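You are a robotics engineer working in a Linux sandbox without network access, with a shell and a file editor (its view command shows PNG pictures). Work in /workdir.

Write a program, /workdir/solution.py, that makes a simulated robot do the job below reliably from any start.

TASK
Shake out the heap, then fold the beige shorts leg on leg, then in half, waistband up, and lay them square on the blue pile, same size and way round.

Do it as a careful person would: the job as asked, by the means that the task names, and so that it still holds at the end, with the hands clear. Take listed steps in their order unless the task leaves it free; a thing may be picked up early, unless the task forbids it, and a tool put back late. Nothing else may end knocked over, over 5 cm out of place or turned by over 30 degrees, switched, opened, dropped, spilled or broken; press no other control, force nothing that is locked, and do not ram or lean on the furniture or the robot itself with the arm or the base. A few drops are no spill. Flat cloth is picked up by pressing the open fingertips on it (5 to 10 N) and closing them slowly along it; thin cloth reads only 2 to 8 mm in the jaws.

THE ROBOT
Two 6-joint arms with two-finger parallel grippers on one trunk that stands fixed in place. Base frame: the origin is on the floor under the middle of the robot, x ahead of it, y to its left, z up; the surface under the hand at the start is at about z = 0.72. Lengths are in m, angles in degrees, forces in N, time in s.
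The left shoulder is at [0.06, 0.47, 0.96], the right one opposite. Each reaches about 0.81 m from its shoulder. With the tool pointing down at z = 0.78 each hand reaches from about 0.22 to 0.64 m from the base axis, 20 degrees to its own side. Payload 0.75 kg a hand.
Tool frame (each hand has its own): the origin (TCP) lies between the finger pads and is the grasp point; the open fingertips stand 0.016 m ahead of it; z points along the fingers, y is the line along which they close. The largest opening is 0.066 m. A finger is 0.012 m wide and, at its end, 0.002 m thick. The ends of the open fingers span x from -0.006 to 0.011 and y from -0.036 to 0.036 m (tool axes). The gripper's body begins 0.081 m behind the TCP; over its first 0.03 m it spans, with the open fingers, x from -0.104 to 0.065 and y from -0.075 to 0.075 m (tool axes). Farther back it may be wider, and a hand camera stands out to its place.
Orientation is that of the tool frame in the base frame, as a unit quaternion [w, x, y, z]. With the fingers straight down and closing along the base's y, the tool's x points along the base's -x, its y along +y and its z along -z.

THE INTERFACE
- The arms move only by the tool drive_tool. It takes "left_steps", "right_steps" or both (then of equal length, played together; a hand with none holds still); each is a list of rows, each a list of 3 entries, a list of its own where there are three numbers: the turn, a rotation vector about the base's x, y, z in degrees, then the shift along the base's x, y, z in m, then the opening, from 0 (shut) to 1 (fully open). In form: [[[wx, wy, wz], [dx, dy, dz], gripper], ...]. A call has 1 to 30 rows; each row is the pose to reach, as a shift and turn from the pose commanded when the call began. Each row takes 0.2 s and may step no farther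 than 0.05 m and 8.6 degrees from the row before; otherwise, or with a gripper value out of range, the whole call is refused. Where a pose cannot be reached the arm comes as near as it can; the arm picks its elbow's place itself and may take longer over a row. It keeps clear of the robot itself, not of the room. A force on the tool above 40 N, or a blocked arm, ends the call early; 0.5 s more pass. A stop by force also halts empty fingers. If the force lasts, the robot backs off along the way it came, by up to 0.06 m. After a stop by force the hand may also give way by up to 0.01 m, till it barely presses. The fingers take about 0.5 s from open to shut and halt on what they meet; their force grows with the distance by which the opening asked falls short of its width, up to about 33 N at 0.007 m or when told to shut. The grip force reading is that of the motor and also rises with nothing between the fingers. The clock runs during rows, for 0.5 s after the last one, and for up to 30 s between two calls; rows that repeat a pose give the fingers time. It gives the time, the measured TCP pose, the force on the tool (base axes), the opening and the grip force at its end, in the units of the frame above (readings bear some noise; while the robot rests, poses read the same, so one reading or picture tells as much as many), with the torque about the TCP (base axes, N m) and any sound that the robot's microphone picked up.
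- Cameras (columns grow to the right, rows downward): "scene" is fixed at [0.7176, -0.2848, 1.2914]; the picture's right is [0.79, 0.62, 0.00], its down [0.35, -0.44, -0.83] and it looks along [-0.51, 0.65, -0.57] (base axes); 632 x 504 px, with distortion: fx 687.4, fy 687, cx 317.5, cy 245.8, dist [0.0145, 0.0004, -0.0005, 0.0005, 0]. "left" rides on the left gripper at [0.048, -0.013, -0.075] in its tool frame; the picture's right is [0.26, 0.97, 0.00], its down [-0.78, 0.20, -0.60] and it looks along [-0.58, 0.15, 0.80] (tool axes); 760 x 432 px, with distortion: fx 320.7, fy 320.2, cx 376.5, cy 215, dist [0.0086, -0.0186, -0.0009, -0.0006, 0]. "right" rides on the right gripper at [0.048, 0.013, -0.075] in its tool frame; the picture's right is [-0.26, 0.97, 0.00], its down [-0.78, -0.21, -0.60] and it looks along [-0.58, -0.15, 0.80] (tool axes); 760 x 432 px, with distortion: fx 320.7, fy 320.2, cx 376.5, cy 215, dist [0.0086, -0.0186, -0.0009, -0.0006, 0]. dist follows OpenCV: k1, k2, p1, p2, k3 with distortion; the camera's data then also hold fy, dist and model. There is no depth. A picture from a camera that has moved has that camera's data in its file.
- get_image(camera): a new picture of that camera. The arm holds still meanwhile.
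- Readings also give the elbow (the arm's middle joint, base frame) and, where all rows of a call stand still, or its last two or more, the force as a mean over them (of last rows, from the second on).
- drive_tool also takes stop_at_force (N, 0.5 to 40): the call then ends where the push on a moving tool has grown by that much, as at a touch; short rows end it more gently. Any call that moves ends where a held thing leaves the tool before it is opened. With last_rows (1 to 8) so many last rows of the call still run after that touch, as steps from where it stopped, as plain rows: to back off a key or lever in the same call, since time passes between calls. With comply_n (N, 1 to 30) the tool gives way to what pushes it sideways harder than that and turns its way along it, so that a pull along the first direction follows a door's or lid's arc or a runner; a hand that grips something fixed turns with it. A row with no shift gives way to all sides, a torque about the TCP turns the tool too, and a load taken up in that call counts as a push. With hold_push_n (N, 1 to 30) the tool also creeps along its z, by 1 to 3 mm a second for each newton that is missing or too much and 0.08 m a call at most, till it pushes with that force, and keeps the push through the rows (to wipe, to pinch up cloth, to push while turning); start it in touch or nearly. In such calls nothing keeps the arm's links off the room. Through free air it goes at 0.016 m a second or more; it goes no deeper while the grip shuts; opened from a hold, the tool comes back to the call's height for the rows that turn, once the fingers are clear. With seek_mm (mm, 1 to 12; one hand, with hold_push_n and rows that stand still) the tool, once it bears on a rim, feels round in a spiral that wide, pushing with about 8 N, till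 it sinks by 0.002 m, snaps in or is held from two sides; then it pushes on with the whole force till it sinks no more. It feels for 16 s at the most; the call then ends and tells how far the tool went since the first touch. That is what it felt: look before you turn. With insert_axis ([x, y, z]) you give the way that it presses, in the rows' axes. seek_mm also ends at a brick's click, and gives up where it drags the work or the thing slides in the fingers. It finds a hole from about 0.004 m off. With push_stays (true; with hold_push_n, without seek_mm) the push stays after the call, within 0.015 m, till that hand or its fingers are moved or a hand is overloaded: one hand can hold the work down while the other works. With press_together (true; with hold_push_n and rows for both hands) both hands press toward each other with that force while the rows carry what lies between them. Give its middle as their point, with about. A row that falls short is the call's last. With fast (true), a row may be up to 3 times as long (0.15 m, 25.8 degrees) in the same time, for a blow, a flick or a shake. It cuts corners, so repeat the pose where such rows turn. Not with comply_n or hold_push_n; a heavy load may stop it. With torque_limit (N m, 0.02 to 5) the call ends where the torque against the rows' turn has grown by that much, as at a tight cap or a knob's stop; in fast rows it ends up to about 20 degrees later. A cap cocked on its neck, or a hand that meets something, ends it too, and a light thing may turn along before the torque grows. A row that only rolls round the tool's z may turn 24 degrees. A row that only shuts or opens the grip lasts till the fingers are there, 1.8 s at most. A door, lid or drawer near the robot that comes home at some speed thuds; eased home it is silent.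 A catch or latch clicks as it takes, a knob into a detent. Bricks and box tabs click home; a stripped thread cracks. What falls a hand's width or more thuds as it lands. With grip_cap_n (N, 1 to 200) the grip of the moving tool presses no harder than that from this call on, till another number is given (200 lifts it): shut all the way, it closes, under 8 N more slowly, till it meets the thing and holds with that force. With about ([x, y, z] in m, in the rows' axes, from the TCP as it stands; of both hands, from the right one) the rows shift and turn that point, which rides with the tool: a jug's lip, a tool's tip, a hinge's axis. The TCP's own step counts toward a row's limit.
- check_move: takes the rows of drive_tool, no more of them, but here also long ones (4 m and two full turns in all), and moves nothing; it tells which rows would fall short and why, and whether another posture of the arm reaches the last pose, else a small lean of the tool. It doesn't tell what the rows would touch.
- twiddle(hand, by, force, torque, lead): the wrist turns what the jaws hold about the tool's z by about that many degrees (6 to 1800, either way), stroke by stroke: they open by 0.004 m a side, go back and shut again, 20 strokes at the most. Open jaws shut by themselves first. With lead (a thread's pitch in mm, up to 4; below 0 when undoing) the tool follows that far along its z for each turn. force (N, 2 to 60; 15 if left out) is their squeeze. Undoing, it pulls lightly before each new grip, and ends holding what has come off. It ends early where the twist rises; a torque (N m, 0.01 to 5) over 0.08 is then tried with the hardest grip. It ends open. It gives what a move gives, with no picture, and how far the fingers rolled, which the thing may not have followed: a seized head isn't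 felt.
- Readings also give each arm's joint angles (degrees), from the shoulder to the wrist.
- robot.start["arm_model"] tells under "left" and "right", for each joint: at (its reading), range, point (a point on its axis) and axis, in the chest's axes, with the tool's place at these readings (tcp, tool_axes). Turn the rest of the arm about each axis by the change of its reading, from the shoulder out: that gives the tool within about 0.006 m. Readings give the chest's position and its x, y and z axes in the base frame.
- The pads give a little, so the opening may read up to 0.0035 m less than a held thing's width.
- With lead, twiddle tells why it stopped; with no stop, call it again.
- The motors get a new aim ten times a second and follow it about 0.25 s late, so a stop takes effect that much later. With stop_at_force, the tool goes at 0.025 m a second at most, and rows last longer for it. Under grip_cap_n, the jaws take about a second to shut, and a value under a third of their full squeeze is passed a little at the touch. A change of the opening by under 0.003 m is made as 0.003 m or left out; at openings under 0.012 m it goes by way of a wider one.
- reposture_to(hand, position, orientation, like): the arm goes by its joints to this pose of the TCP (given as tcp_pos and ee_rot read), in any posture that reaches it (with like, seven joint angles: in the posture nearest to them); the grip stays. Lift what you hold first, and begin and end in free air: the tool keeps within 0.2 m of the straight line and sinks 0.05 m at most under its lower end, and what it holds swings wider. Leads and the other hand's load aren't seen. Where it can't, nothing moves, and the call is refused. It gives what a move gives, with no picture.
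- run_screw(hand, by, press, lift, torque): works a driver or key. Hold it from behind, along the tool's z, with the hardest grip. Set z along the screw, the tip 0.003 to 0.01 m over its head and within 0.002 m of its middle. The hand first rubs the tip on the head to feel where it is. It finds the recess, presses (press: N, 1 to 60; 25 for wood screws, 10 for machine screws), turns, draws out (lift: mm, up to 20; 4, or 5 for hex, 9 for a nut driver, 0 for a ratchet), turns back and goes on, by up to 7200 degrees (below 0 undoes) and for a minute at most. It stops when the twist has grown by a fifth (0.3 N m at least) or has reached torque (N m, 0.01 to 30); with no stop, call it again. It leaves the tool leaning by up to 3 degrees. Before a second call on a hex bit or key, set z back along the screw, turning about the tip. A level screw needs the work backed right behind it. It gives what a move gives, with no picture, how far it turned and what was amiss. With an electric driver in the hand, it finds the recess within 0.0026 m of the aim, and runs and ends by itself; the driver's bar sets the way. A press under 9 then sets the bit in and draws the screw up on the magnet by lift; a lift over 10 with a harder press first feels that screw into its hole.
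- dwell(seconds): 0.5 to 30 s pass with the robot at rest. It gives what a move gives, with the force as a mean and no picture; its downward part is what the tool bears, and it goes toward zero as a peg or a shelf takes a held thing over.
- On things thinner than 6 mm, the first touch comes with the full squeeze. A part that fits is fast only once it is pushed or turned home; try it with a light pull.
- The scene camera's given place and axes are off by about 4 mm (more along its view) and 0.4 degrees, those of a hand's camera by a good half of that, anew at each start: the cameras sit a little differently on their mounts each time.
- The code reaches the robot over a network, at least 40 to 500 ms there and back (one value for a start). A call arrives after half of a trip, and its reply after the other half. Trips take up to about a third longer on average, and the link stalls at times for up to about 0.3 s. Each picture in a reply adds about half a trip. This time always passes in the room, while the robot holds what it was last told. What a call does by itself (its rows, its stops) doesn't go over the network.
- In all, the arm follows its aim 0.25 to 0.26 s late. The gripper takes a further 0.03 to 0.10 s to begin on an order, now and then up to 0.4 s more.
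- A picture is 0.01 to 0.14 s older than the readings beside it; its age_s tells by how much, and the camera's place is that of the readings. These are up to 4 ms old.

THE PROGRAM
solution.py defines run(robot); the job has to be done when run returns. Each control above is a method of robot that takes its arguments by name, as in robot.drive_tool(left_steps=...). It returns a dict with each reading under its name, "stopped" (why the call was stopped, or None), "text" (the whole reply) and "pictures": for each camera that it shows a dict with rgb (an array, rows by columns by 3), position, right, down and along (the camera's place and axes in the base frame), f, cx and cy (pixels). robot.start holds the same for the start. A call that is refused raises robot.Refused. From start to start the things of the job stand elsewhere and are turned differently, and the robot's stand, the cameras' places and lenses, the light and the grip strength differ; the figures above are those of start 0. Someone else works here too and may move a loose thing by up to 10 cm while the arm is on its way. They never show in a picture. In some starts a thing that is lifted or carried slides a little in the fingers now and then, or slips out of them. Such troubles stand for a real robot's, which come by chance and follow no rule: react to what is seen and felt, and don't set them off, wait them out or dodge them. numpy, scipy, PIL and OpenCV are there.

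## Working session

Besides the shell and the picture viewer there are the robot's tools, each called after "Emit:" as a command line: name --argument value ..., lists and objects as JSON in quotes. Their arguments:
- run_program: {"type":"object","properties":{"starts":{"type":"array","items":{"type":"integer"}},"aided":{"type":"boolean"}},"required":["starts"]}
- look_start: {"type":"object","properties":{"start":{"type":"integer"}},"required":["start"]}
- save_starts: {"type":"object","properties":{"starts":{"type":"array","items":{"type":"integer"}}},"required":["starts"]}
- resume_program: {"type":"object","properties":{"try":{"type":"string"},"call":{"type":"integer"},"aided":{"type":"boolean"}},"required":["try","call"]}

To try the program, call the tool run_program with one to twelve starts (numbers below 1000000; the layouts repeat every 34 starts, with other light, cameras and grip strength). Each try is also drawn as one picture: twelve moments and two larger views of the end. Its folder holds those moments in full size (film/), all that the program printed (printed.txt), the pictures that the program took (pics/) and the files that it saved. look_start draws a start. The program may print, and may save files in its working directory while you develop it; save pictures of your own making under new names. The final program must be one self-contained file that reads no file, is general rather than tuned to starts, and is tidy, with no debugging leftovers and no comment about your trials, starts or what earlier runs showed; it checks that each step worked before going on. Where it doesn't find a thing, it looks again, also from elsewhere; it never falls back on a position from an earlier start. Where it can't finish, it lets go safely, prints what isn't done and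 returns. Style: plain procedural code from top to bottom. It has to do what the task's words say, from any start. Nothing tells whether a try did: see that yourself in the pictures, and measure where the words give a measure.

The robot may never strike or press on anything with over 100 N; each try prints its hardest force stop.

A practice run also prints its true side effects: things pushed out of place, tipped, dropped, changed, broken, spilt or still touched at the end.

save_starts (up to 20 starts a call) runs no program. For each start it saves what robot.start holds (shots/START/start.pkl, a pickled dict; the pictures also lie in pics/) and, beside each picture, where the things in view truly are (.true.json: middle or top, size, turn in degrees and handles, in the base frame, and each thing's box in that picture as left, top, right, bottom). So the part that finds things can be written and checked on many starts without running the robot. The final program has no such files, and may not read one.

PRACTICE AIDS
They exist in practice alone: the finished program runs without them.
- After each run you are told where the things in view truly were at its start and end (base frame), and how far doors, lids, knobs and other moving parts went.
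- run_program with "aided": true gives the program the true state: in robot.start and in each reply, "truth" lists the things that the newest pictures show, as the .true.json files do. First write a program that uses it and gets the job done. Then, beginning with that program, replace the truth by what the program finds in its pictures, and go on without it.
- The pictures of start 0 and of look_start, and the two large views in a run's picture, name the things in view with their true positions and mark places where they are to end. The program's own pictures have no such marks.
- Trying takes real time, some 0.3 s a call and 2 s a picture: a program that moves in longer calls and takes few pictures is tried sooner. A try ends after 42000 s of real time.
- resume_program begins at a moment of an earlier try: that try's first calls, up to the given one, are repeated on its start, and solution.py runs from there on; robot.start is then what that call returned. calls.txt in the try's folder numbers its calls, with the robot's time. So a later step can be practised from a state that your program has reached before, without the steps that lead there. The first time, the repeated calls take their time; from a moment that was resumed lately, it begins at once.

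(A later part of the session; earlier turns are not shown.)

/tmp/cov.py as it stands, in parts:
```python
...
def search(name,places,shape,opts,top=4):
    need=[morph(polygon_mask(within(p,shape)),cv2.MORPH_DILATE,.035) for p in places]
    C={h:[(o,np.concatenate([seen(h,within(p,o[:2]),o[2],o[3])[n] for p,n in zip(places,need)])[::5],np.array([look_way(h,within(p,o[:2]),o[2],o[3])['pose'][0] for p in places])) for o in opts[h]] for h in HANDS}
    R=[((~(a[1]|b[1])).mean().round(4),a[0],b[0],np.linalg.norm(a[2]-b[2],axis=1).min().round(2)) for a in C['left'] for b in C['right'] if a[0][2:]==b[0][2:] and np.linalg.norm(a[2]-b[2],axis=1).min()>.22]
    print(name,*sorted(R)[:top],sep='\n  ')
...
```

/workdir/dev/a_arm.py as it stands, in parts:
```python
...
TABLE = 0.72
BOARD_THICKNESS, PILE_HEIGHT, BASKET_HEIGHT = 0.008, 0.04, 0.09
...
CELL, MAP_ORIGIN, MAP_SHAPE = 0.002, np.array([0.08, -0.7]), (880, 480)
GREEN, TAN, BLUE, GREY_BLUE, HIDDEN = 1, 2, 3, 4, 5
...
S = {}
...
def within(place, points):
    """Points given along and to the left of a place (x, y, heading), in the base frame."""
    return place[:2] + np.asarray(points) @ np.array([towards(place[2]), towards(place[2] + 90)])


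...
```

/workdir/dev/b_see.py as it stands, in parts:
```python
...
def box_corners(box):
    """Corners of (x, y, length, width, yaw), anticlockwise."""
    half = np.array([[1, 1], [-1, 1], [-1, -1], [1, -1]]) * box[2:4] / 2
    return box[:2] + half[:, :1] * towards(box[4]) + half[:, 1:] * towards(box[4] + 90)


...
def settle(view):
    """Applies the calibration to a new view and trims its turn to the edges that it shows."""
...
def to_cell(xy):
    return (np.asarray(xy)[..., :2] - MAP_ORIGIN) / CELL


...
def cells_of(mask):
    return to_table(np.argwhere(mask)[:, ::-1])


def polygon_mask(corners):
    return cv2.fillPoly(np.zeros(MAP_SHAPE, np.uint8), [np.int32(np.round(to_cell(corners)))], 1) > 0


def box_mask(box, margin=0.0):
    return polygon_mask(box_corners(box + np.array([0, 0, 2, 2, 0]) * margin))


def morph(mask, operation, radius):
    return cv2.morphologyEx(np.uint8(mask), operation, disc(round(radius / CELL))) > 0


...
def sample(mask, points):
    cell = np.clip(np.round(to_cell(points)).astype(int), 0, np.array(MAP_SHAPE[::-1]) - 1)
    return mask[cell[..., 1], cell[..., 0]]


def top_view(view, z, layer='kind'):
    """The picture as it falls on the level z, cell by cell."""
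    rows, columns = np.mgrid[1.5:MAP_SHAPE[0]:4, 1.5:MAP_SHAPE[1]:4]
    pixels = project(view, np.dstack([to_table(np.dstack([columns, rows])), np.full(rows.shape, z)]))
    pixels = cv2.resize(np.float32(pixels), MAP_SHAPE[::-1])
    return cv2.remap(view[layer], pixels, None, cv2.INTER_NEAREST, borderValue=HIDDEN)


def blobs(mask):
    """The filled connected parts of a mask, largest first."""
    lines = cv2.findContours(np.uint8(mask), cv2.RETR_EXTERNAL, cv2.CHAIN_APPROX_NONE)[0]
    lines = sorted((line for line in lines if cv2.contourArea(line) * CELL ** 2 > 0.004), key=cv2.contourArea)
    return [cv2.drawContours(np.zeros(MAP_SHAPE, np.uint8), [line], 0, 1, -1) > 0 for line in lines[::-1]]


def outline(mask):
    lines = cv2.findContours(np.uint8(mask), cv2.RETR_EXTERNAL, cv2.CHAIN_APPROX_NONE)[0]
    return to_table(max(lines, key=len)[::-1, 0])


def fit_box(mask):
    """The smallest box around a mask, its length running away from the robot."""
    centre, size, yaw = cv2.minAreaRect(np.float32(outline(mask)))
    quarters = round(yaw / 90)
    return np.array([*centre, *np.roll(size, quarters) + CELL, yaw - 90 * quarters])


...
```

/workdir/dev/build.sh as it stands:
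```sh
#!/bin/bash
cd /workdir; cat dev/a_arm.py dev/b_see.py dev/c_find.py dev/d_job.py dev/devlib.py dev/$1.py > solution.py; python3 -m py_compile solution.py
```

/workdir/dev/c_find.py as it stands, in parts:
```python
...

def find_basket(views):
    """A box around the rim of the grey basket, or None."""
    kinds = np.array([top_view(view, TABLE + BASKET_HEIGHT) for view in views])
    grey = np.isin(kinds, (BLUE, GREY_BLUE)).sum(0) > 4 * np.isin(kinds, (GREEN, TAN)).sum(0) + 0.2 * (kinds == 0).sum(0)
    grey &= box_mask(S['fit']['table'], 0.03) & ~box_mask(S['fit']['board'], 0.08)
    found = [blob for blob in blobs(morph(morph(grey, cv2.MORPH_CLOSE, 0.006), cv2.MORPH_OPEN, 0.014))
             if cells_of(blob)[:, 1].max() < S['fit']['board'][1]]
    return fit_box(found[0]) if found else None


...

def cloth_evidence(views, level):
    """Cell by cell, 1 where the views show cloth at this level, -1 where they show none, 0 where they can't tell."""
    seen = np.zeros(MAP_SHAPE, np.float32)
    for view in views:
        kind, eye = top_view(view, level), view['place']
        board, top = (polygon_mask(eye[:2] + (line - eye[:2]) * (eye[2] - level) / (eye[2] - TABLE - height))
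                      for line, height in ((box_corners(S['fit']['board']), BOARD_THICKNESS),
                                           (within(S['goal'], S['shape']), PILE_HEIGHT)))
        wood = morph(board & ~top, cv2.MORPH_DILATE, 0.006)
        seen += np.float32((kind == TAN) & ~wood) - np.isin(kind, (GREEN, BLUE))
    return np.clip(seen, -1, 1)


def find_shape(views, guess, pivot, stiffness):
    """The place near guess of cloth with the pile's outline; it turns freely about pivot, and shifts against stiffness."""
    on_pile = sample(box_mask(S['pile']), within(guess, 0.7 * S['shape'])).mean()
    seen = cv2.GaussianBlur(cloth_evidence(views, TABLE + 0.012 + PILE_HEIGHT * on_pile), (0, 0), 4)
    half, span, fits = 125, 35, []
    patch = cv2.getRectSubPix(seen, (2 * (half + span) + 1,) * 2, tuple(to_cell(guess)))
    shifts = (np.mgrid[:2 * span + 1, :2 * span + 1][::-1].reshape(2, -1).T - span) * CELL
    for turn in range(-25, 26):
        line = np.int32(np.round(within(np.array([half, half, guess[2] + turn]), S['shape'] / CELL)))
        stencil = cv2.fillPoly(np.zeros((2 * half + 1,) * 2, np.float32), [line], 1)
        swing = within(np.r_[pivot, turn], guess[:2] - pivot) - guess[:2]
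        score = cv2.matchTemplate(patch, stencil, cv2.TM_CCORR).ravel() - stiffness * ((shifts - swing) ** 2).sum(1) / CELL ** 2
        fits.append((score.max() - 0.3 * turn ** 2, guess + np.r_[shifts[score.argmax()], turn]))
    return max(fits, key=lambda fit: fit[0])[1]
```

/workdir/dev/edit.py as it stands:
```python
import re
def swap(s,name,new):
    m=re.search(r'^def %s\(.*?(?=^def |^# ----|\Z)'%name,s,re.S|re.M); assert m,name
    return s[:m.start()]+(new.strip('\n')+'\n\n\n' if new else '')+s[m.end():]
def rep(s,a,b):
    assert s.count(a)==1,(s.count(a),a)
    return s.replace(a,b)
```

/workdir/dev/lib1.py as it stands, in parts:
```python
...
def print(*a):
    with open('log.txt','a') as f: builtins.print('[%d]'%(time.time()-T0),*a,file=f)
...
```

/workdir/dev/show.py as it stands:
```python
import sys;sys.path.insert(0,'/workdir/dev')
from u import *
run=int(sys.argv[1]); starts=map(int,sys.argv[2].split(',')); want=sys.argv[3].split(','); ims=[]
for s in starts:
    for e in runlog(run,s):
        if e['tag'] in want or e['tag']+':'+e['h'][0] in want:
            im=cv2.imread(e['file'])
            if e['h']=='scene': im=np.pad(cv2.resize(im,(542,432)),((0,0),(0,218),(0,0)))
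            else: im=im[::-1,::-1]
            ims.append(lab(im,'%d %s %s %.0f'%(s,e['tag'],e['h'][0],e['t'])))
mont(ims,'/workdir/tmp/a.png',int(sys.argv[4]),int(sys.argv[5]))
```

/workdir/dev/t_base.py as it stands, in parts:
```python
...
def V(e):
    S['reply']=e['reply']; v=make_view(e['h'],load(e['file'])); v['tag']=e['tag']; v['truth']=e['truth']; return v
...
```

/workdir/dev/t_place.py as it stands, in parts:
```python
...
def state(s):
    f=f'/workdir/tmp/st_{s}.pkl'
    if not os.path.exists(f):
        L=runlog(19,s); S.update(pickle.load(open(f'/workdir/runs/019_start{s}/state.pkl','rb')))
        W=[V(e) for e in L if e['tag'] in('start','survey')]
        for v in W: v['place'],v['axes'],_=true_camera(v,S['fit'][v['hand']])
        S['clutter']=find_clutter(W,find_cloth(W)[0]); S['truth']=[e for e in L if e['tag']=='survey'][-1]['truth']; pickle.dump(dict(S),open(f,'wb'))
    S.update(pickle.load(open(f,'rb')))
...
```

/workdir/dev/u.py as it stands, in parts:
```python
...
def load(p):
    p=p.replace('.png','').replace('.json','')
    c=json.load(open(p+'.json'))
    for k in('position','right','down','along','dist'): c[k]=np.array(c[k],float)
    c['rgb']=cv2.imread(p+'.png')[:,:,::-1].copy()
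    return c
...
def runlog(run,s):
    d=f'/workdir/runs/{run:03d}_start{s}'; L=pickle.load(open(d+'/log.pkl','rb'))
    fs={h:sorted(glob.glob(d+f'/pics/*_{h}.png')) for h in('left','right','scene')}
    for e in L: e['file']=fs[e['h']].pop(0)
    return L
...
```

```bash
cd /workdir; for s in 74 89 97 85 62 49 59; do echo == $s; grep -E "basket|goal|wall|slid|STOP|NO LOOK" runs/024_start$s/log.txt | grep -v TRUTH | sed -E "s/\{'name.*'centre': (\[[^]]*\]).*'yaw': ([-0-9.]*).*/T \1 \2/; s/^\[[0-9]*\|/[/; s/, /,/g" | cut -c1-130; done
```

```text
== 74
[12.0] basket0 [0.572,-0.131,0.303,0.221,-9.462] T [0.573,-0.131,0.765] -9.0
[12.0] goal [0.776,-0.196,-0.043]
[22.7] wall right [0.451,-0.224,0.803] err [-2,-1,7] r [-0.9,0.0,-0.3] Fz 4.4 w 3.7 g 12.2
[25.0] slid right [0.668,-0.305,0.798] err [-7,2,2] r [-1.0,0.4,-1.0] Fz 3.8 w 4.1 g 13.3
[30.6] basket [0.758,-0.185,0.29,0.172,0.0] T [0.767,-0.198,0.765] 2.0
[32.5] basket [0.747,-0.167,0.299,0.191,0.868] T [0.767,-0.198,0.765] 2.0
[41.5] wall right [0.646,-0.283,0.802] err [-1,-3,6] r [-1.1,0.0,0.2] Fz 4.1 w 3.9 g 13.3
[43.0] slid right [0.669,-0.3,0.803] err [-6,7,7] r [-1.6,0.0,-1.3] Fz 4.7 w 3.7 g 13.6
[48.8] basket [0.769,-0.179,0.292,0.172,0.0] T [0.779,-0.192,0.765] 2.0
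[50.7] basket [0.756,-0.164,0.302,0.191,1.723] T [0.779,-0.192,0.765] 2.0
[55.2] basket [0.777,-0.188,0.263,0.176,2.726] T [0.779,-0.192,0.765] 2.0
[63.5] wall right [0.647,-0.284,0.801] err [-1,-4,5] r [-1.0,0.0,0.3] Fz 7.7 w 3.7 g 13.5
[65.8] slid right [0.459,-0.227,0.799] err [5,-4,3] r [-0.8,0.3,0.4] Fz -1.3 w 3.9 g 14.2
[71.8] basket [0.579,-0.129,0.291,0.198,-9.728] T [0.586,-0.143,0.765] -9.0
== 89
[10.4] basket0 [0.527,-0.187,0.288,0.226,9.246] T [0.529,-0.188,0.765] 8.0
[10.4] goal [0.782,-0.239,0.277]
[19.7] wall right [0.451,-0.313,0.805] err [0,1,9] r [-1.4,-0.4,-0.5] Fz 1.8 w 3.6 g 29.5
[22.1] slid right [0.684,-0.348,0.804] err [-4,4,8] r [-1.5,-0.1,-1.3] Fz 6.5 w 3.6 g 29.5
[27.4] basket [0.756,-0.223,0.209,0.144,5.572] T [0.775,-0.242,0.765] 2.0
[29.1] basket [0.736,-0.206,0.23,0.175,5.711] T [0.775,-0.242,0.765] 2.0
[33.5] basket [0.753,-0.234,0.2,0.166,0.0] T [0.775,-0.242,0.765] 2.0
[39.4] wall right [0.451,-0.312,0.805] err [-1,1,9] r [-1.2,-0.2,0.1] Fz 4.0 w 0.0 g 22.7
[44.5] basket [0.649,-0.187,0.105,0.193,-35.707] T [0.775,-0.242,0.765] 2.0
[46.1] basket [0.735,-0.204,0.23,0.178,5.08] T [0.775,-0.242,0.765] 2.0
[50.2] basket [0.671,-0.211,0.092,0.176,0.0] T [0.775,-0.242,0.765] 2.0
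== 97
[11.6] basket0 [0.552,-0.195,0.291,0.221,5.102] T [0.556,-0.197,0.765] 5.0
[11.6] goal [0.819,-0.244,0.22]
[22.8] wall right [0.468,-0.313,0.806] err [1,1,10] r [-1.1,-0.6,0.0] Fz 1.8 w 3.7 g 15.2
[26.0] slid right [0.721,-0.349,0.804] err [-3,6,8] r [-1.2,-0.5,-1.4] Fz 7.9 w 3.7 g 14.9
[32.3] basket [0.808,-0.226,0.301,0.205,1.507] T [0.812,-0.24,0.765] 3.0
[40.4] wall right [0.711,-0.342,0.797] err [-4,-2,1] r [-0.7,0.6,0.2] Fz 2.1 w 3.7 g 15.3
[43.5] slid right [0.465,-0.316,0.794] err [-2,-2,-2] r [-0.6,1.0,0.5] Fz -3.9 w 3.7 g 14.1
[49.4] basket [0.557,-0.197,0.291,0.221,5.08] T [0.558,-0.199,0.765] 5.0
== 85
[12.7] basket0 [0.659,-0.386,0.294,0.221,23.691] T [0.663,-0.387,0.765] 24.0
[12.7] goal [0.823,-0.445,0.076]
[24.5] wall right [0.613,-0.524,0.795] err [-2,2,-1] r [-1.0,-0.3,0.2] Fz 3.3 w 3.8 g 8.8
[26.1] slid right [0.721,-0.552,0.793] err [-6,4,-3] r [-0.8,0.4,-0.6] Fz 4.1 w 6.5 g 8.8
[32.5] basket [0.796,-0.425,0.296,0.224,11.889] T [0.799,-0.43,0.765] 11.0
[40.8] wall right [0.72,-0.553,0.791] err [-3,0,-5] r [-0.7,0.1,0.6] Fz 2.2 w 4.0 g 7.8
[42.9] slid right [0.725,-0.554,0.79] err [-1,2,-6] r [-0.9,0.1,-0.8] Fz 0.8 w 5.8 g 9.2
[48.8] basket [0.803,-0.427,0.296,0.225,11.004] T [0.806,-0.432,0.765] 10.0
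[57.8] wall right [0.727,-0.554,0.795] err [-2,0,-1] r [-0.9,0.1,0.5] Fz 3.2 w 4.0 g 8.1
[59.8] slid right [0.727,-0.554,0.795] err [1,2,-1] r [-0.7,-0.2,-0.8] Fz 1.9 w 5.9 g 9.0
[66.7] basket [0.803,-0.427,0.297,0.224,11.31] T [0.806,-0.432,0.765] 10.0
[75.4] wall right [0.727,-0.552,0.793] err [-2,2,-3] r [-0.7,0.4,0.3] Fz 3.1 w 3.8 g 8.5
[77.0] slid right [0.615,-0.524,0.788] err [1,2,-8] r [-1.4,0.4,1.2] Fz -0.1 w 5.3 g 8.7
[83.1] basket [0.672,-0.386,0.292,0.223,19.069] T [0.676,-0.389,0.765] 19.0
== 62
[9.6] basket0 [0.616,-0.258,0.29,0.223,26.565] T [0.613,-0.261,0.765] 26.0
[9.6] goal [0.835,-0.342,0.324]
[17.8] wall right [0.578,-0.4,0.798] err [-2,-1,2] r [-1.0,-0.1,0.1] Fz 2.6 w 3.8 g 22.2
[20.0] slid right [0.735,-0.449,0.797] err [-6,6,1] r [-1.2,0.4,-1.2] Fz 4.8 w 3.8 g 21.8
[24.9] basket [0.824,-0.317,0.298,0.187,0.477] T [0.822,-0.339,0.765] 2.0
[26.5] basket [0.822,-0.306,0.303,0.197,0.424] T [0.822,-0.339,0.765] 2.0
[31.9] wall right [0.724,-0.421,0.796] err [-4,-3,0] r [-0.8,0.2,0.5] Fz 4.8 w 3.8 g 21.8
[33.2] slid right [0.736,-0.447,0.796] err [-4,8,0] r [-1.2,0.3,-0.8] Fz 4.6 w 3.8 g 22.5
[38.6] basket [0.834,-0.318,0.298,0.19,0.0] T [0.832,-0.338,0.765] 2.0
[40.1] basket [0.83,-0.304,0.304,0.193,1.697] T [0.832,-0.338,0.765] 2.0
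[46.2] wall right [0.736,-0.422,0.793] err [-3,-4,-3] r [-0.5,0.3,0.7] Fz 2.9 w 3.8 g 22.3
[47.6] slid right [0.737,-0.447,0.793] err [-3,8,-3] r [-1.3,0.3,-1.2] Fz 1.9 w 3.8 g 21.6
[52.6] basket [0.831,-0.317,0.296,0.188,0.0] T [0.829,-0.339,0.765] 2.0
[54.1] basket [0.827,-0.307,0.304,0.194,1.264] T [0.829,-0.339,0.765] 2.0
[59.7] wall right [0.734,-0.422,0.795] err [-1,-2,-1] r [-0.8,0.2,0.6] Fz 3.5 w 3.8 g 22.0
[61.9] slid right [0.578,-0.401,0.791] err [-3,-1,-5] r [-1.2,0.6,0.0] Fz -3.8 w 3.8 g 22.3
[66.7] basket [0.619,-0.256,0.291,0.222,27.255] T [0.615,-0.26,0.765] 27.0
== 49
[12.1] basket0 [0.555,-0.239,0.288,0.219,9.162] T [0.56,-0.238,0.765] 9.0
[12.1] goal [0.821,-0.3,-0.168]
[21.0] wall right [0.48,-0.362,0.802] err [0,0,6] r [-0.8,-0.3,0.1] Fz 3.6 w 3.8 g 19.7
[24.1] slid right [0.723,-0.404,0.802] err [-4,5,6] r [-1.1,-0.3,-1.1] Fz 7.7 w 3.8 g 20.0
[30.2] basket [0.784,-0.275,0.241,0.178,5.44] T [0.819,-0.291,0.765] 2.0
[32.0] basket [0.805,-0.26,0.3,0.179,4.219] T [0.819,-0.291,0.765] 2.0
[36.5] basket [0.799,-0.287,0.217,0.172,2.862] T [0.819,-0.291,0.765] 2.0
[42.8] wall right [0.476,-0.362,0.802] err [-4,0,6] r [-1.2,-0.1,-0.2] Fz 1.8 w 0.0 g 15.6
[48.7] basket [0.701,-0.231,0.207,0.106,44.542] T [0.819,-0.291,0.765] 2.0
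[50.8] basket [0.786,-0.258,0.278,0.177,6.71] T [0.819,-0.291,0.765] 2.0
[55.1] basket [0.704,-0.27,0.09,0.178,0.0] T [0.819,-0.291,0.765] 2.0
== 59
[9.3] basket0 [0.653,-0.227,0.293,0.223,23.199] None
[9.3] goal [0.825,-0.295,0.089]
[20.5] wall right [0.604,-0.369,0.797] err [-5,-2,1] r [-1.5,0.1,-0.2] Fz 3.9 w 3.8 g 10.7
[22.7] slid right [0.723,-0.402,0.795] err [-6,4,-1] r [-1.4,0.5,-1.5] Fz 3.6 w 6.7 g 9.3
[28.7] basket [0.799,-0.277,0.299,0.222,11.31] T [0.801,-0.279,0.765] 11.0
[37.3] wall right [0.722,-0.406,0.794] err [-5,-1,-2] r [-1.3,0.5,-0.2] Fz 2.5 w 3.8 g 10.8
[38.7] slid right [0.722,-0.406,0.794] err [-7,1,-2] r [-1.4,0.9,-1.1] Fz 3.6 w 5.3 g 10.1
[44.4] basket [0.811,-0.288,0.302,0.222,5.807] T [0.814,-0.29,0.765] 6.0
[53.5] wall right [0.723,-0.41,0.794] err [-4,-2,-2] r [-1.0,0.7,-0.4] Fz 2.5 w 3.8 g 8.8
[55.6] slid right [0.607,-0.375,0.791] err [-1,-8,-5] r [-0.8,0.9,1.4] Fz 0.7 w 4.6 g 8.8
[61.4] basket [0.666,-0.237,0.294,0.223,19.502] T [0.667,-0.239,0.765] 20.0
```

```bash
cd /workdir; grep probe runs/024_start65/log.txt | head -2 | cut -c1-420
```

```text
[132|50.5] probe left 0.14 0.744 90 0 180 left hand would fall short: row 8, 9, 10, 11, 12, 13, 14, 15, 16, 17, 18, 19, 20, 21, 22 (row 8: the arm would meet the robot's body; short by 0.005 m and 0.0 degrees; no clear posture reaches the last pose from here)
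[133|50.5] probe left 0.14 0.744 -90 0 180 left hand would fall short: row 9, 10, 11, 12, 13, 14, 15, 16, 17, 18, 19, 20, 21, 22 (row 9: the arm would meet the robot's body; short by 0.012 m and 0.0 degrees; no clear posture reaches the last pose from here)
```

```bash
cd /workdir; grep probe runs/024_start65/log.txt | python3 -c "
import sys,re
for l in sys.stdin:
    a=l.split()[2:8]; m=re.search(r'\(row (\d+): ([^;]*)',l); print(*a, ('x ok>=%.2f'%(.32-.01*(int(m[1])-2)), m[2][-18:]) if m else l[40:100].strip())
"; python3 dev/show.py 24 74,89,49 basket 4 450
```

```text
left 0.14 0.744 90 0 180 ('x ok>=0.26', "t the robot's body")
left 0.14 0.744 -90 0 180 ('x ok>=0.25', "t the robot's body")
left 0.14 0.744 -90 20 180 ('x ok>=0.22', "t the robot's body")
left 0.14 0.8 -90 0 180 ('x ok>=0.23', "t the robot's body")
left 0.14 0.86 -90 0 180 0 every row is in reach
left 0.22 0.744 90 0 180 ('x ok>=0.26', "t the robot's body")
left 0.22 0.744 -90 0 180 ('x ok>=0.25', "t the robot's body")
left 0.22 0.744 -90 20 180 ('x ok>=0.22', "t the robot's body")
left 0.22 0.8 -90 0 180 ('x ok>=0.23', "t the robot's body")
left 0.22 0.86 -90 0 180 0 every row is in reach
left 0.28 0.744 90 0 180 ('x ok>=0.26', "t the robot's body")
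left 0.28 0.744 -90 0 180 ('x ok>=0.25', "t the robot's body")
left 0.28 0.744 -90 20 180 ('x ok>=0.22', "t the robot's body")
left 0.28 0.8 -90 0 180 ('x ok>=0.23', "t the robot's body")
left 0.28 0.86 -90 0 180 0 every row is in reach
right -0.22 0.744 90 0 0 ('x ok>=0.25', "t the robot's body")
right -0.22 0.744 90 20 180 ('x ok>=0.22', "t the robot's body")
right -0.22 0.736 0 0 0 ('x ok>=0.25', "t the robot's body")
right -0.22 0.85 0 0 0 every row is in reach
right -0.22 0.85 0 20 180 80 every row is in reach
right -0.22 0.85 0 36 75 ('x ok>=0.19', "t the robot's body")
right -0.22 0.9 0 0 0 very row is in reach
right -0.12 0.744 90 0 0 ('x ok>=0.25', "t the robot's body")
right -0.12 0.744 90 20 180 ('x ok>=0.22', "t the robot's body")
right -0.12 0.736 0 0 0 ('x ok>=0.25', "t the robot's body")
right -0.12 0.85 0 0 0 every row is in reach
right -0.12 0.85 0 20 180 80 every row is in reach
right -0.12 0.85 0 36 75 ('x ok>=0.19', "t the robot's body")
right -0.12 0.9 0 0 0 very row is in reach
right 0.04 0.744 90 0 0 ('x ok>=0.25', "t the robot's body")
right 0.04 0.744 90 20 180 ('x ok>=0.33', 's at the shoulder)')
right 0.04 0.736 0 0 0 ('x ok>=0.25', "t the robot's body")
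right 0.04 0.85 0 0 0 very row is in reach
right 0.04 0.85 0 20 180 ('x ok>=0.33', 's at the shoulder)')
right 0.04 0.85 0 36 75 ('x ok>=0.19', "t the robot's body")
right 0.04 0.9 0 0 0 ery row is in reach
```

View /workdir/tmp/a.png

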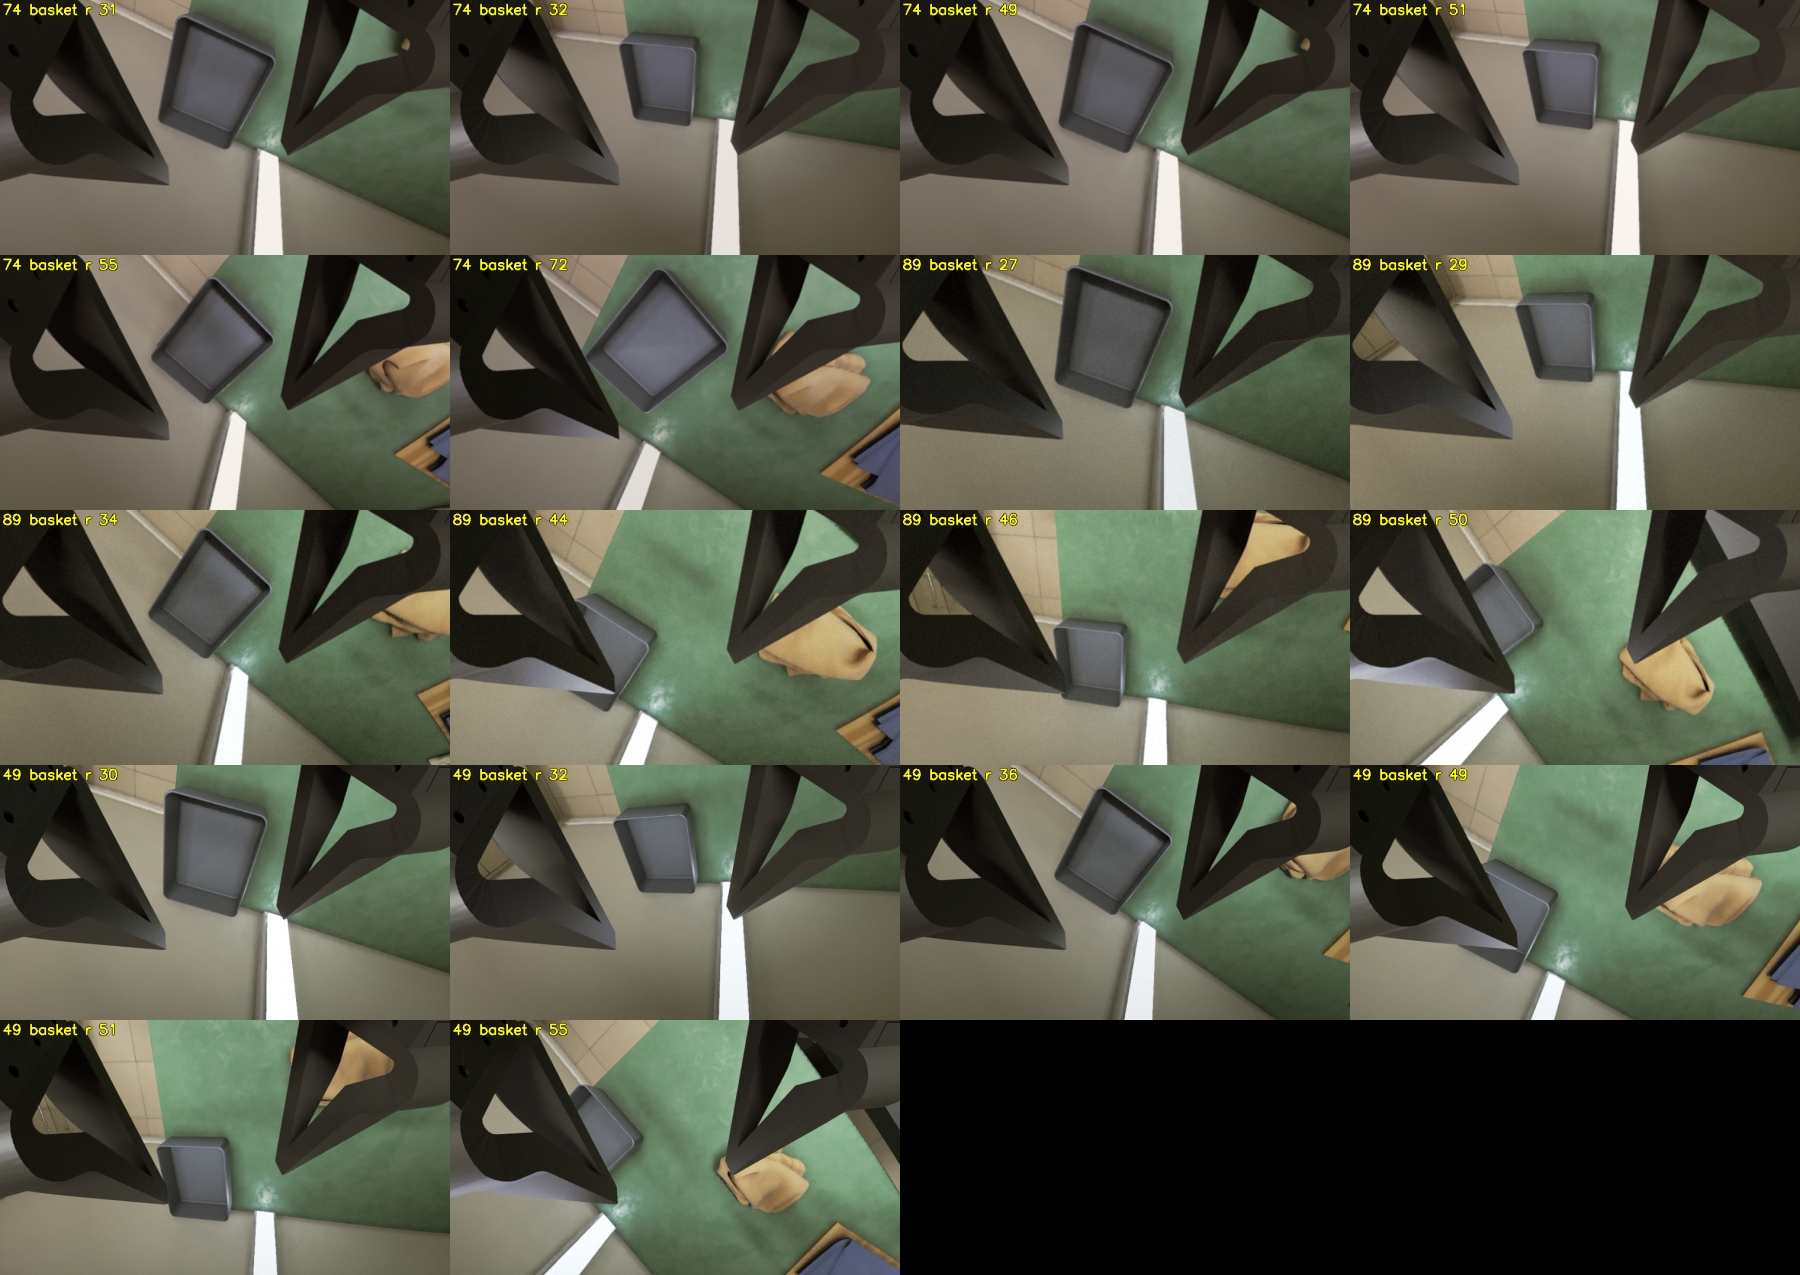

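```bash
cd /workdir/dev; python3 - <<'EOF'
from edit import *
s=open('c_find.py').read()
s=swap(s,'find_basket','')
s=swap(s,'cloth_evidence','''def cast(view, line, height, level):
    """The cells of a level that the view shows in line with an outline this high above the table."""
    eye = view['place']
    return polygon_mask(eye[:2] + (line - eye[:2]) * (eye[2] - level) / (eye[2] - TABLE - height))


def cloth_evidence(views, level):
    """Cell by cell, 1 where the views show cloth at this level, -1 where they show none, 0 where they can't tell."""
    seen = np.zeros(MAP_SHAPE, np.float32)
    for view in views:
        kind, top = top_view(view, level), cast(view, within(S['goal'], S['shape']), PILE_HEIGHT, level)
        wood = morph(cast(view, box_corners(S['fit']['board']), BOARD_THICKNESS, level) & ~top, cv2.MORPH_DILATE, 0.006)
        seen += np.float32((kind == TAN) & ~wood) - np.isin(kind, (GREEN, BLUE))
    return np.clip(seen, -1, 1)


def basket_evidence(views):
    """The same for the grey basket, at the level of its rim."""
    seen, level = np.zeros(MAP_SHAPE, np.float32), TABLE + BASKET_HEIGHT
    for view in views:
        kind, table = top_view(view, level), cast(view, box_corners(S['fit']['table']), 0, level)
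        seen += np.isin(kind, (BLUE, GREY_BLUE)) | (kind == 0) & morph(table, cv2.MORPH_ERODE, 0.01)
        seen -= 4 * (kind == GREEN) + (kind == TAN)
    return np.clip(seen, -1, 1) * (box_mask(S['fit']['table'], 0.03) & ~box_mask(S['fit']['board'], 0.08))


def find_basket(views):
    """A box around the basket's rim, or None."""
    grey = morph(morph(basket_evidence(views) > 0, cv2.MORPH_CLOSE, 0.006), cv2.MORPH_OPEN, 0.04)
    found = [blob for blob in blobs(grey) if cells_of(blob)[:, 1].max() < S['fit']['board'][1]]
    return fit_box(found[0]) if found else None


def best_fit(seen, shape, guess, pivot, stiffness, span=35):
    """The place near guess where an outline covers most evidence; it turns freely about pivot, and shifts against stiffness."""
    half, fits = 125, []
    patch = cv2.getRectSubPix(cv2.GaussianBlur(seen, (0, 0), 4), (2 * (half + span) + 1,) * 2, tuple(to_cell(guess)))
    shifts = (np.mgrid[:2 * span + 1, :2 * span + 1][::-1].reshape(2, -1).T - span) * CELL
    for turn in range(-25, 26):
        line = np.int32(np.round(within(np.array([half, half, guess[2] + turn]), shape / CELL)))
        stencil = cv2.fillPoly(np.zeros((2 * half + 1,) * 2, np.float32), [line], 1)
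        swing = within(np.r_[pivot, turn], guess[:2] - pivot) - guess[:2]
        score = cv2.matchTemplate(patch, stencil, cv2.TM_CCORR).ravel() - stiffness * ((shifts - swing) ** 2).sum(1) / CELL ** 2
        fits.append((score.max() - 0.3 * turn ** 2, guess + np.r_[shifts[score.argmax()], turn]))
    return max(fits, key=lambda fit: fit[0])[1]
''')
s=swap(s,'find_shape','''def find_shape(views, guess, pivot, stiffness):
    """The place near guess of cloth with the pile's outline."""
    on_pile = sample(box_mask(S['pile']), within(guess, 0.7 * S['shape'])).mean()
    return best_fit(cloth_evidence(views, TABLE + 0.012 + PILE_HEIGHT * on_pile), S['shape'], guess, pivot, stiffness)
''')
open('c_find.py','w').write(s.rstrip('\n')+'\n\n')
EOF
cat > t_b2.py <<'EOF'
from t_base import *
for rs in sys.argv[1].split(','):
    run,s=map(int,rs.split(':')); L=runlog(run,s); S.update(pickle.load(open(f'/workdir/runs/{run:03d}_start{s}/state.pkl','rb')))
    E=[e for e in L if e['tag'] in('survey','start')]; W=[settle(V(e)) for e in E]; b=next(e['truth']['work basket'] for e in L if 'work basket' in e['truth']); B=np.r_[b['centre'][:2],.29,.22,b['yaw']]
    F=find_basket(W); print(rs,*((F-B)*([1000]*4+[1])).round().astype(int).tolist(),end='; ')
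    for e in L:
        if e['tag']=='basket':
            b=e['truth']['work basket']; T=np.r_[b['centre'][:2],b['yaw']]; seen=basket_evidence([settle(V(e))]); g=T+[.03,-.03,6]; shape=box_corners(F*[0,0,1,1,0])
            p=best_fit(seen,shape,g,g[:2],0.3,60); print('|',*((p-T)*[1000,1000,1]).round().astype(int).tolist(),'%.2f'%seen[polygon_mask(within(p,shape))].mean(),end=' ')
    if run>23: print()
EOF
python3 t_b2.py 22:0,22:1,22:10,22:12,22:14,22:17,22:21,22:27,22:3,22:5,22:6,22:8,23:36,23:39,23:40,23:41,23:43,23:45,23:47,23:51,23:54,23:56,23:63,23:67 > ../tmp/o1 & python3 t_b2.py 24:74,24:89,24:97,24:70,24:85,24:62,24:65,24:49,24:75,24:81,24:59,24:73; wait; cat ../tmp/o1; cd ..; grep -h "inseams" runs/02[23]_start*/log.txt | awk '{print $5, $NF}' | sort | awk '{a[$1]=a[$1]" "$2} END{for(k in a)print k, a[k]}'
```

```text
24:74 -1 -5 14 12 0; | -2 6 0 0.74 | -16 12 1 0.77 | -4 4 1 0.74 | -20 12 1 0.77 | -4 4 1 0.76 | -6 2 2 0.78 
24:89 -3 2 0 7 0; | 0 8 0 0.65 | -10 12 2 0.66 | -2 8 0 0.72 | -26 0 3 0.23 | -12 12 4 0.63 | -12 6 1 0.24 
24:97 -3 0 2 6 0; | 0 0 0 0.86 | 0 2 2 0.86 
24:70 -10 3 14 2 1; | 2 4 1 0.81 | -2 0 1 0.86 
24:85 -8 -1 14 1 0; | 4 2 0 0.91 | 4 2 -1 0.90 | 4 2 -1 0.89 | -2 4 1 0.88 
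24:62 -2 2 8 4 1; | 6 4 0 0.80 | 2 12 4 0.81 | 6 4 0 0.79 | 2 14 3 0.80 | 4 4 0 0.80 | 2 12 0 0.79 | 4 2 1 0.88 
24:65 4 7 4 2 0; | 8 8 0 0.89 | 6 6 1 0.92 
24:49 -5 -1 -2 0 0; | -6 -2 0 0.71 | -14 8 3 0.76 | -4 2 0 0.78 | -32 -4 2 0.24 | -22 8 3 0.72 | -18 2 2 0.21 
24:75 -2 -3 7 4 0; | 2 -4 0 0.83 | 0 -4 -1 0.86 
24:81 -4 -6 6 4 -1; | 0 -10 0 0.86 | -2 -6 -1 0.89 
24:59 -156 47 22 3 11; | 8 0 0 0.87 | 6 0 0 0.83 | 2 2 0 0.81 
24:73 -8 0 0 0 0; | -6 4 1 0.85 | -4 2 0 0.94 
22:0 -8 0 4 4 0; 22:1 -6 -9 6 1 -1; 22:10 1 6 7 5 1; 22:12 -4 7 7 0 0; 22:14 -5 6 13 4 0; 22:17 -8 -1 13 1 0; 22:21 -2 4 0 6 0; 22:27 -3 8 1 11 1; 22:3 -5 -1 4 0 0; 22:5 -5 0 -1 -2 0; 22:6 -4 -6 2 7 -1; 22:8 -9 0 -2 5 0; 23:36 -7 3 12 2 0; 23:39 -5 1 2 0 0; 23:40 -4 -13 6 22 -1; 23:41 -2 -4 8 4 0; 23:43 -9 -4 -1 -1 0; 23:45 -4 -3 18 10 0; 23:47 -6 -8 9 7 -1; 23:51 -9 0 10 -1 0; 23:54 2 -6 13 9 0; 23:56 -1 0 3 -1 0; 23:63 -3 -2 -3 7 0; 23:67 -5 -3 13 7 -1; 0.12  0.006 0.006 0.006 0.006 0.006 0.006 0.006 0.006 0.008 0.008 0.01 0.01 0.014 0.014 0.02 0.02 0.022 0.026 0.026 0.028 0.034 0.04 0.06
0.22  0.004 0.006 0.006 0.006 0.008 0.01 0.012 0.032 0.042
0.26  0.004 0.004 0.006 0.006 0.014 0.028
0.18  0.006 0.006 0.006 0.006 0.008 0.008 0.01 0.018 0.02 0.024 0.044 0.056
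```

```bash
cd /workdir/dev; cat t_place.py; cat brief.py; cd ..; python3 dev/brief.py 023 45,51,54,56,63,67 | cut -c1-420
```

```text
from t_base import *
exec(open('/workdir/dev/d_job.py').read())
def state(s):
    f=f'/workdir/tmp/st_{s}.pkl'
    if not os.path.exists(f):
        L=runlog(19,s); S.update(pickle.load(open(f'/workdir/runs/019_start{s}/state.pkl','rb')))
        W=[V(e) for e in L if e['tag'] in('start','survey')]
        for v in W: v['place'],v['axes'],_=true_camera(v,S['fit'][v['hand']])
        S['clutter']=find_clutter(W,find_cloth(W)[0]); S['truth']=[e for e in L if e['tag']=='survey'][-1]['truth']; pickle.dump(dict(S),open(f,'wb'))
    S.update(pickle.load(open(f,'rb')))
FOLDED=np.array([[0,0],[.275,0],[.275,-.18],[.21,-.2],[.21,-.31],[0,-.28]])
if __name__=='__main__':
  ims=[]
  for s in (0,1,6,8,12,14,10,21,3,5,17,27):
    state(s); im=np.zeros((1760,960,3),np.uint8); up=lambda m:np.kron(m,np.ones((2,2)))>0
    im[up(box_mask(S['fit']['table']))]=(40,90,60); im[up(S['clutter'])]=(120,120,120); im[up(box_mask(S['fit']['board']))]=(150,110,50); im[up(box_mask(S['pile']))]=(50,60,160)
    [poly(im,box_corners(np.r_[b['centre'][:2],b['size'][:2],b['yaw']]),(255,255,255)) for n,b in S['truth'].items() if 'size' in b and 'shorts' not in n and 'board' not in n]
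    d=doubled_place(); f=folded_place(); cv2.polylines(im,[np.int32(to_cell(within(d,DOUBLED))*2)],1,(255,255,0),3); cv2.polylines(im,[np.int32(to_cell(within(f,FOLDED))*2)],1,(255,80,80),3)
    c=np.r_[within(f,(.115,-.158)),f[2]]; S['goal']=S['pile'][[0,1,4]]; tr,miss=tow_path(within(f,(0.01,-.035)),c); cv2.polylines(im,[np.int32(to_cell(tr)*2)],0,(255,160,160),2)
    cv2.circle(im,cp(SHOULDER['right']),690,(0,255,255),1)
    ac=towards(d[2]+90); ok=[]; dev_bites=lambda *a: ok.append([None if b[2] is None else (round(heading(b[2].apply([-1,0,0]))),round(np.degrees(np.arccos(-.99999*b[2].apply(UP)[2])))) for b in a]); [fold_bites([d[:2],within(d,DOUBLED[4]+[.016,0])],d,k) for k in(0,.028)]
    print(s,d,f,round(miss,3),ok)
    ims.append(lab(pic(im,.08,.95,-.35,.85),str(s)))
  mont(ims,'/workdir/tmp/a.png',4,400)
import re,sys
run=sys.argv[1]
for s in sys.argv[2].split(','):
    out=[]
    for l in open(f'/workdir/runs/{run}_start{s}/log.txt'):
        m=re.match(r'\[\d+\|([\d.]+)\] +(\w+) ?(.*)',l); t,k,r=float(m[1]),m[2],m[3]; n=re.findall(r'-?\d+\.?\d*',r)
        if k=='start': out.append(re.sub(r"[' {}]",'',r.split(' ',1)[1]))
        if k=='TRUTH' and r.startswith('fan'): out.append(r.split()[0])
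        if k=='VISION': out.append('WRONG')
        if k=='flat': out.append('F%d %s/%s'%(t,n[4],n[5]))
        if k=='inseams': out.append('I hem%s,%s rest%s gap%s'%(n[0],n[1],n[2],n[7]))
        if k=='span': out.append('span%s/%s'%(n[0],n[1]))
        if k=='no': out.append('NOTOOL')
        if k=='doubled': out.append('D%d'%t); break
    print(s,' '.join(out).replace('0.','.'))
45  fan3 F80 .353/.934 F110 .376/.903 I hem.684,.135 rest.12 gap.014 span.406/.385 D161
51  fan3 F92 .341/.93 F127 .377/.957 I hem.701,.043 rest.12 gap.006 NOTOOL I hem.67,.041 rest.18 gap.006 NOTOOL I hem.637,.032 rest.22 gap.006 NOTOOL I hem.599,.023 rest.26 gap.006 span.422/.41 D199
54  fan3 F83 .358/.834 F117 .341/.853 F147 .352/.854 I hem.621,.208 rest.12 gap.01 span.361/.346 D206
56  fan3 F71 .345/.852 WRONG fan3 WRONG F162 .418/.805 I hem.724,.123 rest.12 gap.04 I hem.646,.135 rest.18 gap.056 I hem.558,.104 rest.22 gap.042
63  fan3 fan16 F83 .397/.88 F112 .418/.882 I hem.616,.162 rest.12 gap.01 span.426/.397 D163
67  fan3 F69 .375/.969 F95 .378/.976 I hem.68,.21 rest.12 gap.006 span.415/.398 D142
```

```bash
cd /workdir; for d in runs/022_start* runs/023_start*; do python3 - $d <<'EOF'
import sys,re,numpy as np
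t=open(sys.argv[1]+'/log.txt').read()
a=re.search(r'survey \S+ \[.*?\] (\[.*?\])',t); b=re.search(r"\] pile (\[.*?\]) .*?'centre': (\[.*?\]).*?'yaw': ([-.\d]+)",t)
if b: A=np.array(eval(a[1]));B=np.array(eval(b[1]));T=np.r_[eval(b[2])[:2],.278,.317,float(b[3])+90]; k=[1000]*4+[1]; print(sys.argv[1][-8:],((A-T)*k).round().astype(int),((B-T)*k).round().astype(int))
EOF
done; cat dev/t_moved.py
```

```text
2_start0 [-8  2 -4 -5 -2] [-5  1  1 -8 -2]
2_start1 [ 5  4 -4  2 -3] [ 8 -1  0 -7 -2]
_start10 [-10  10  -6  -3  -1] [-9  8  0 -7 -1]
_start12 [-7  3 -3 -4 -1] [-5  2  0 -6 -1]
_start14 [-2  7 -7 -9 -1] [ 0  8 -2 -9 -1]
_start21 [-5  7 -4 -4 -1] [-5  9  0 -7 -1]
_start27 [-4  4 -3 -2 -1] [-2  6  0 -7 -1]
2_start3 [ -3   4  -5 -10  -1] [-3  2 -5 -7 -1]
2_start6 [ 3  4 -4  0 -3] [ 6  2  0 -8 -1]
2_start8 [-4 -2 -5 -5 -3] [-1 -2  0 -8 -2]
_start36 [-7  5 -3 -5 -1] [-8  4  0 -7 -1]
_start39 [ 0  2 -6 -8 -1] [ 1  3 -2 -9 -1]
_start40 [ 1  2 -2 -2 -3] [ 5  1  1 -6  0]
_start43 [ -4   1  -7 -11  -2] [-2  2 -4 -9 -1]
_start45 [ 4  4 -5 -4 -2] [ 8  2  0 -9 -1]
_start47 [-1 -2 -7 -7 -1] [ 1 -2  0 -7 -1]
_start51 [-5  4 -3 -7 -1] [-3  3 -2 -8  0]
_start54 [ 1  4 -5 -5 -1] [ 4  4  0 -7 -1]
_start63 [-8  6 -6 -8 -1] [ -7   8  -2 -10  -1]
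_start67 [-1  9 -2  1 -3] [ 4  4  1 -6 -1]
import pickle,glob,numpy as np
for d in sorted(glob.glob('/workdir/runs/0[12]*_start*/log.pkl')):
    L=pickle.load(open(d,'rb')); last={}; out=[]
    for e in L:
        for n,t in e['truth'].items():
            if 'beige' in n: continue
            c=np.array(t['centre'][:2])
            if n in last and np.linalg.norm(c-last[n][0])>0.012: out.append('%s %d-%d %s %s'%(n[:6],last[n][1],e['t'],e['tag'],((c-last[n][0])*1000).astype(int).tolist()))
            if n not in last or t is not last[n][2]: last[n]=(c,e['t'],t)
    if out: print(d.split('/')[-2],'; '.join(out))
```

```bash
cd /workdir; python3 dev/t_moved.py | grep -v '^024' | cut -c1-200
```

```text
019_start0 folded 189-191 carry [-56, -4]
020_start10 folded 205-217 carry [14, -7]; pile b 205-217 carry [13, -7]
020_start14 folded 184-188 carry [-37, 1]; folded 191-194 carry [-37, 3]
020_start27 folded 173-176 carry [-84, 22]
020_start8 folded 176-179 carry [-35, 11]; folded 179-181 carry [-44, 1]
021_start0 folded 179-182 carry [-21, 0]
021_start10 work b 114-139 pile [3, -14]
023_start47 work b 101-136 hover [75, -12]
023_start51 folded 264-266 carry [-11, 10]
023_start67 work b 113-147 hover [72, -6]
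```

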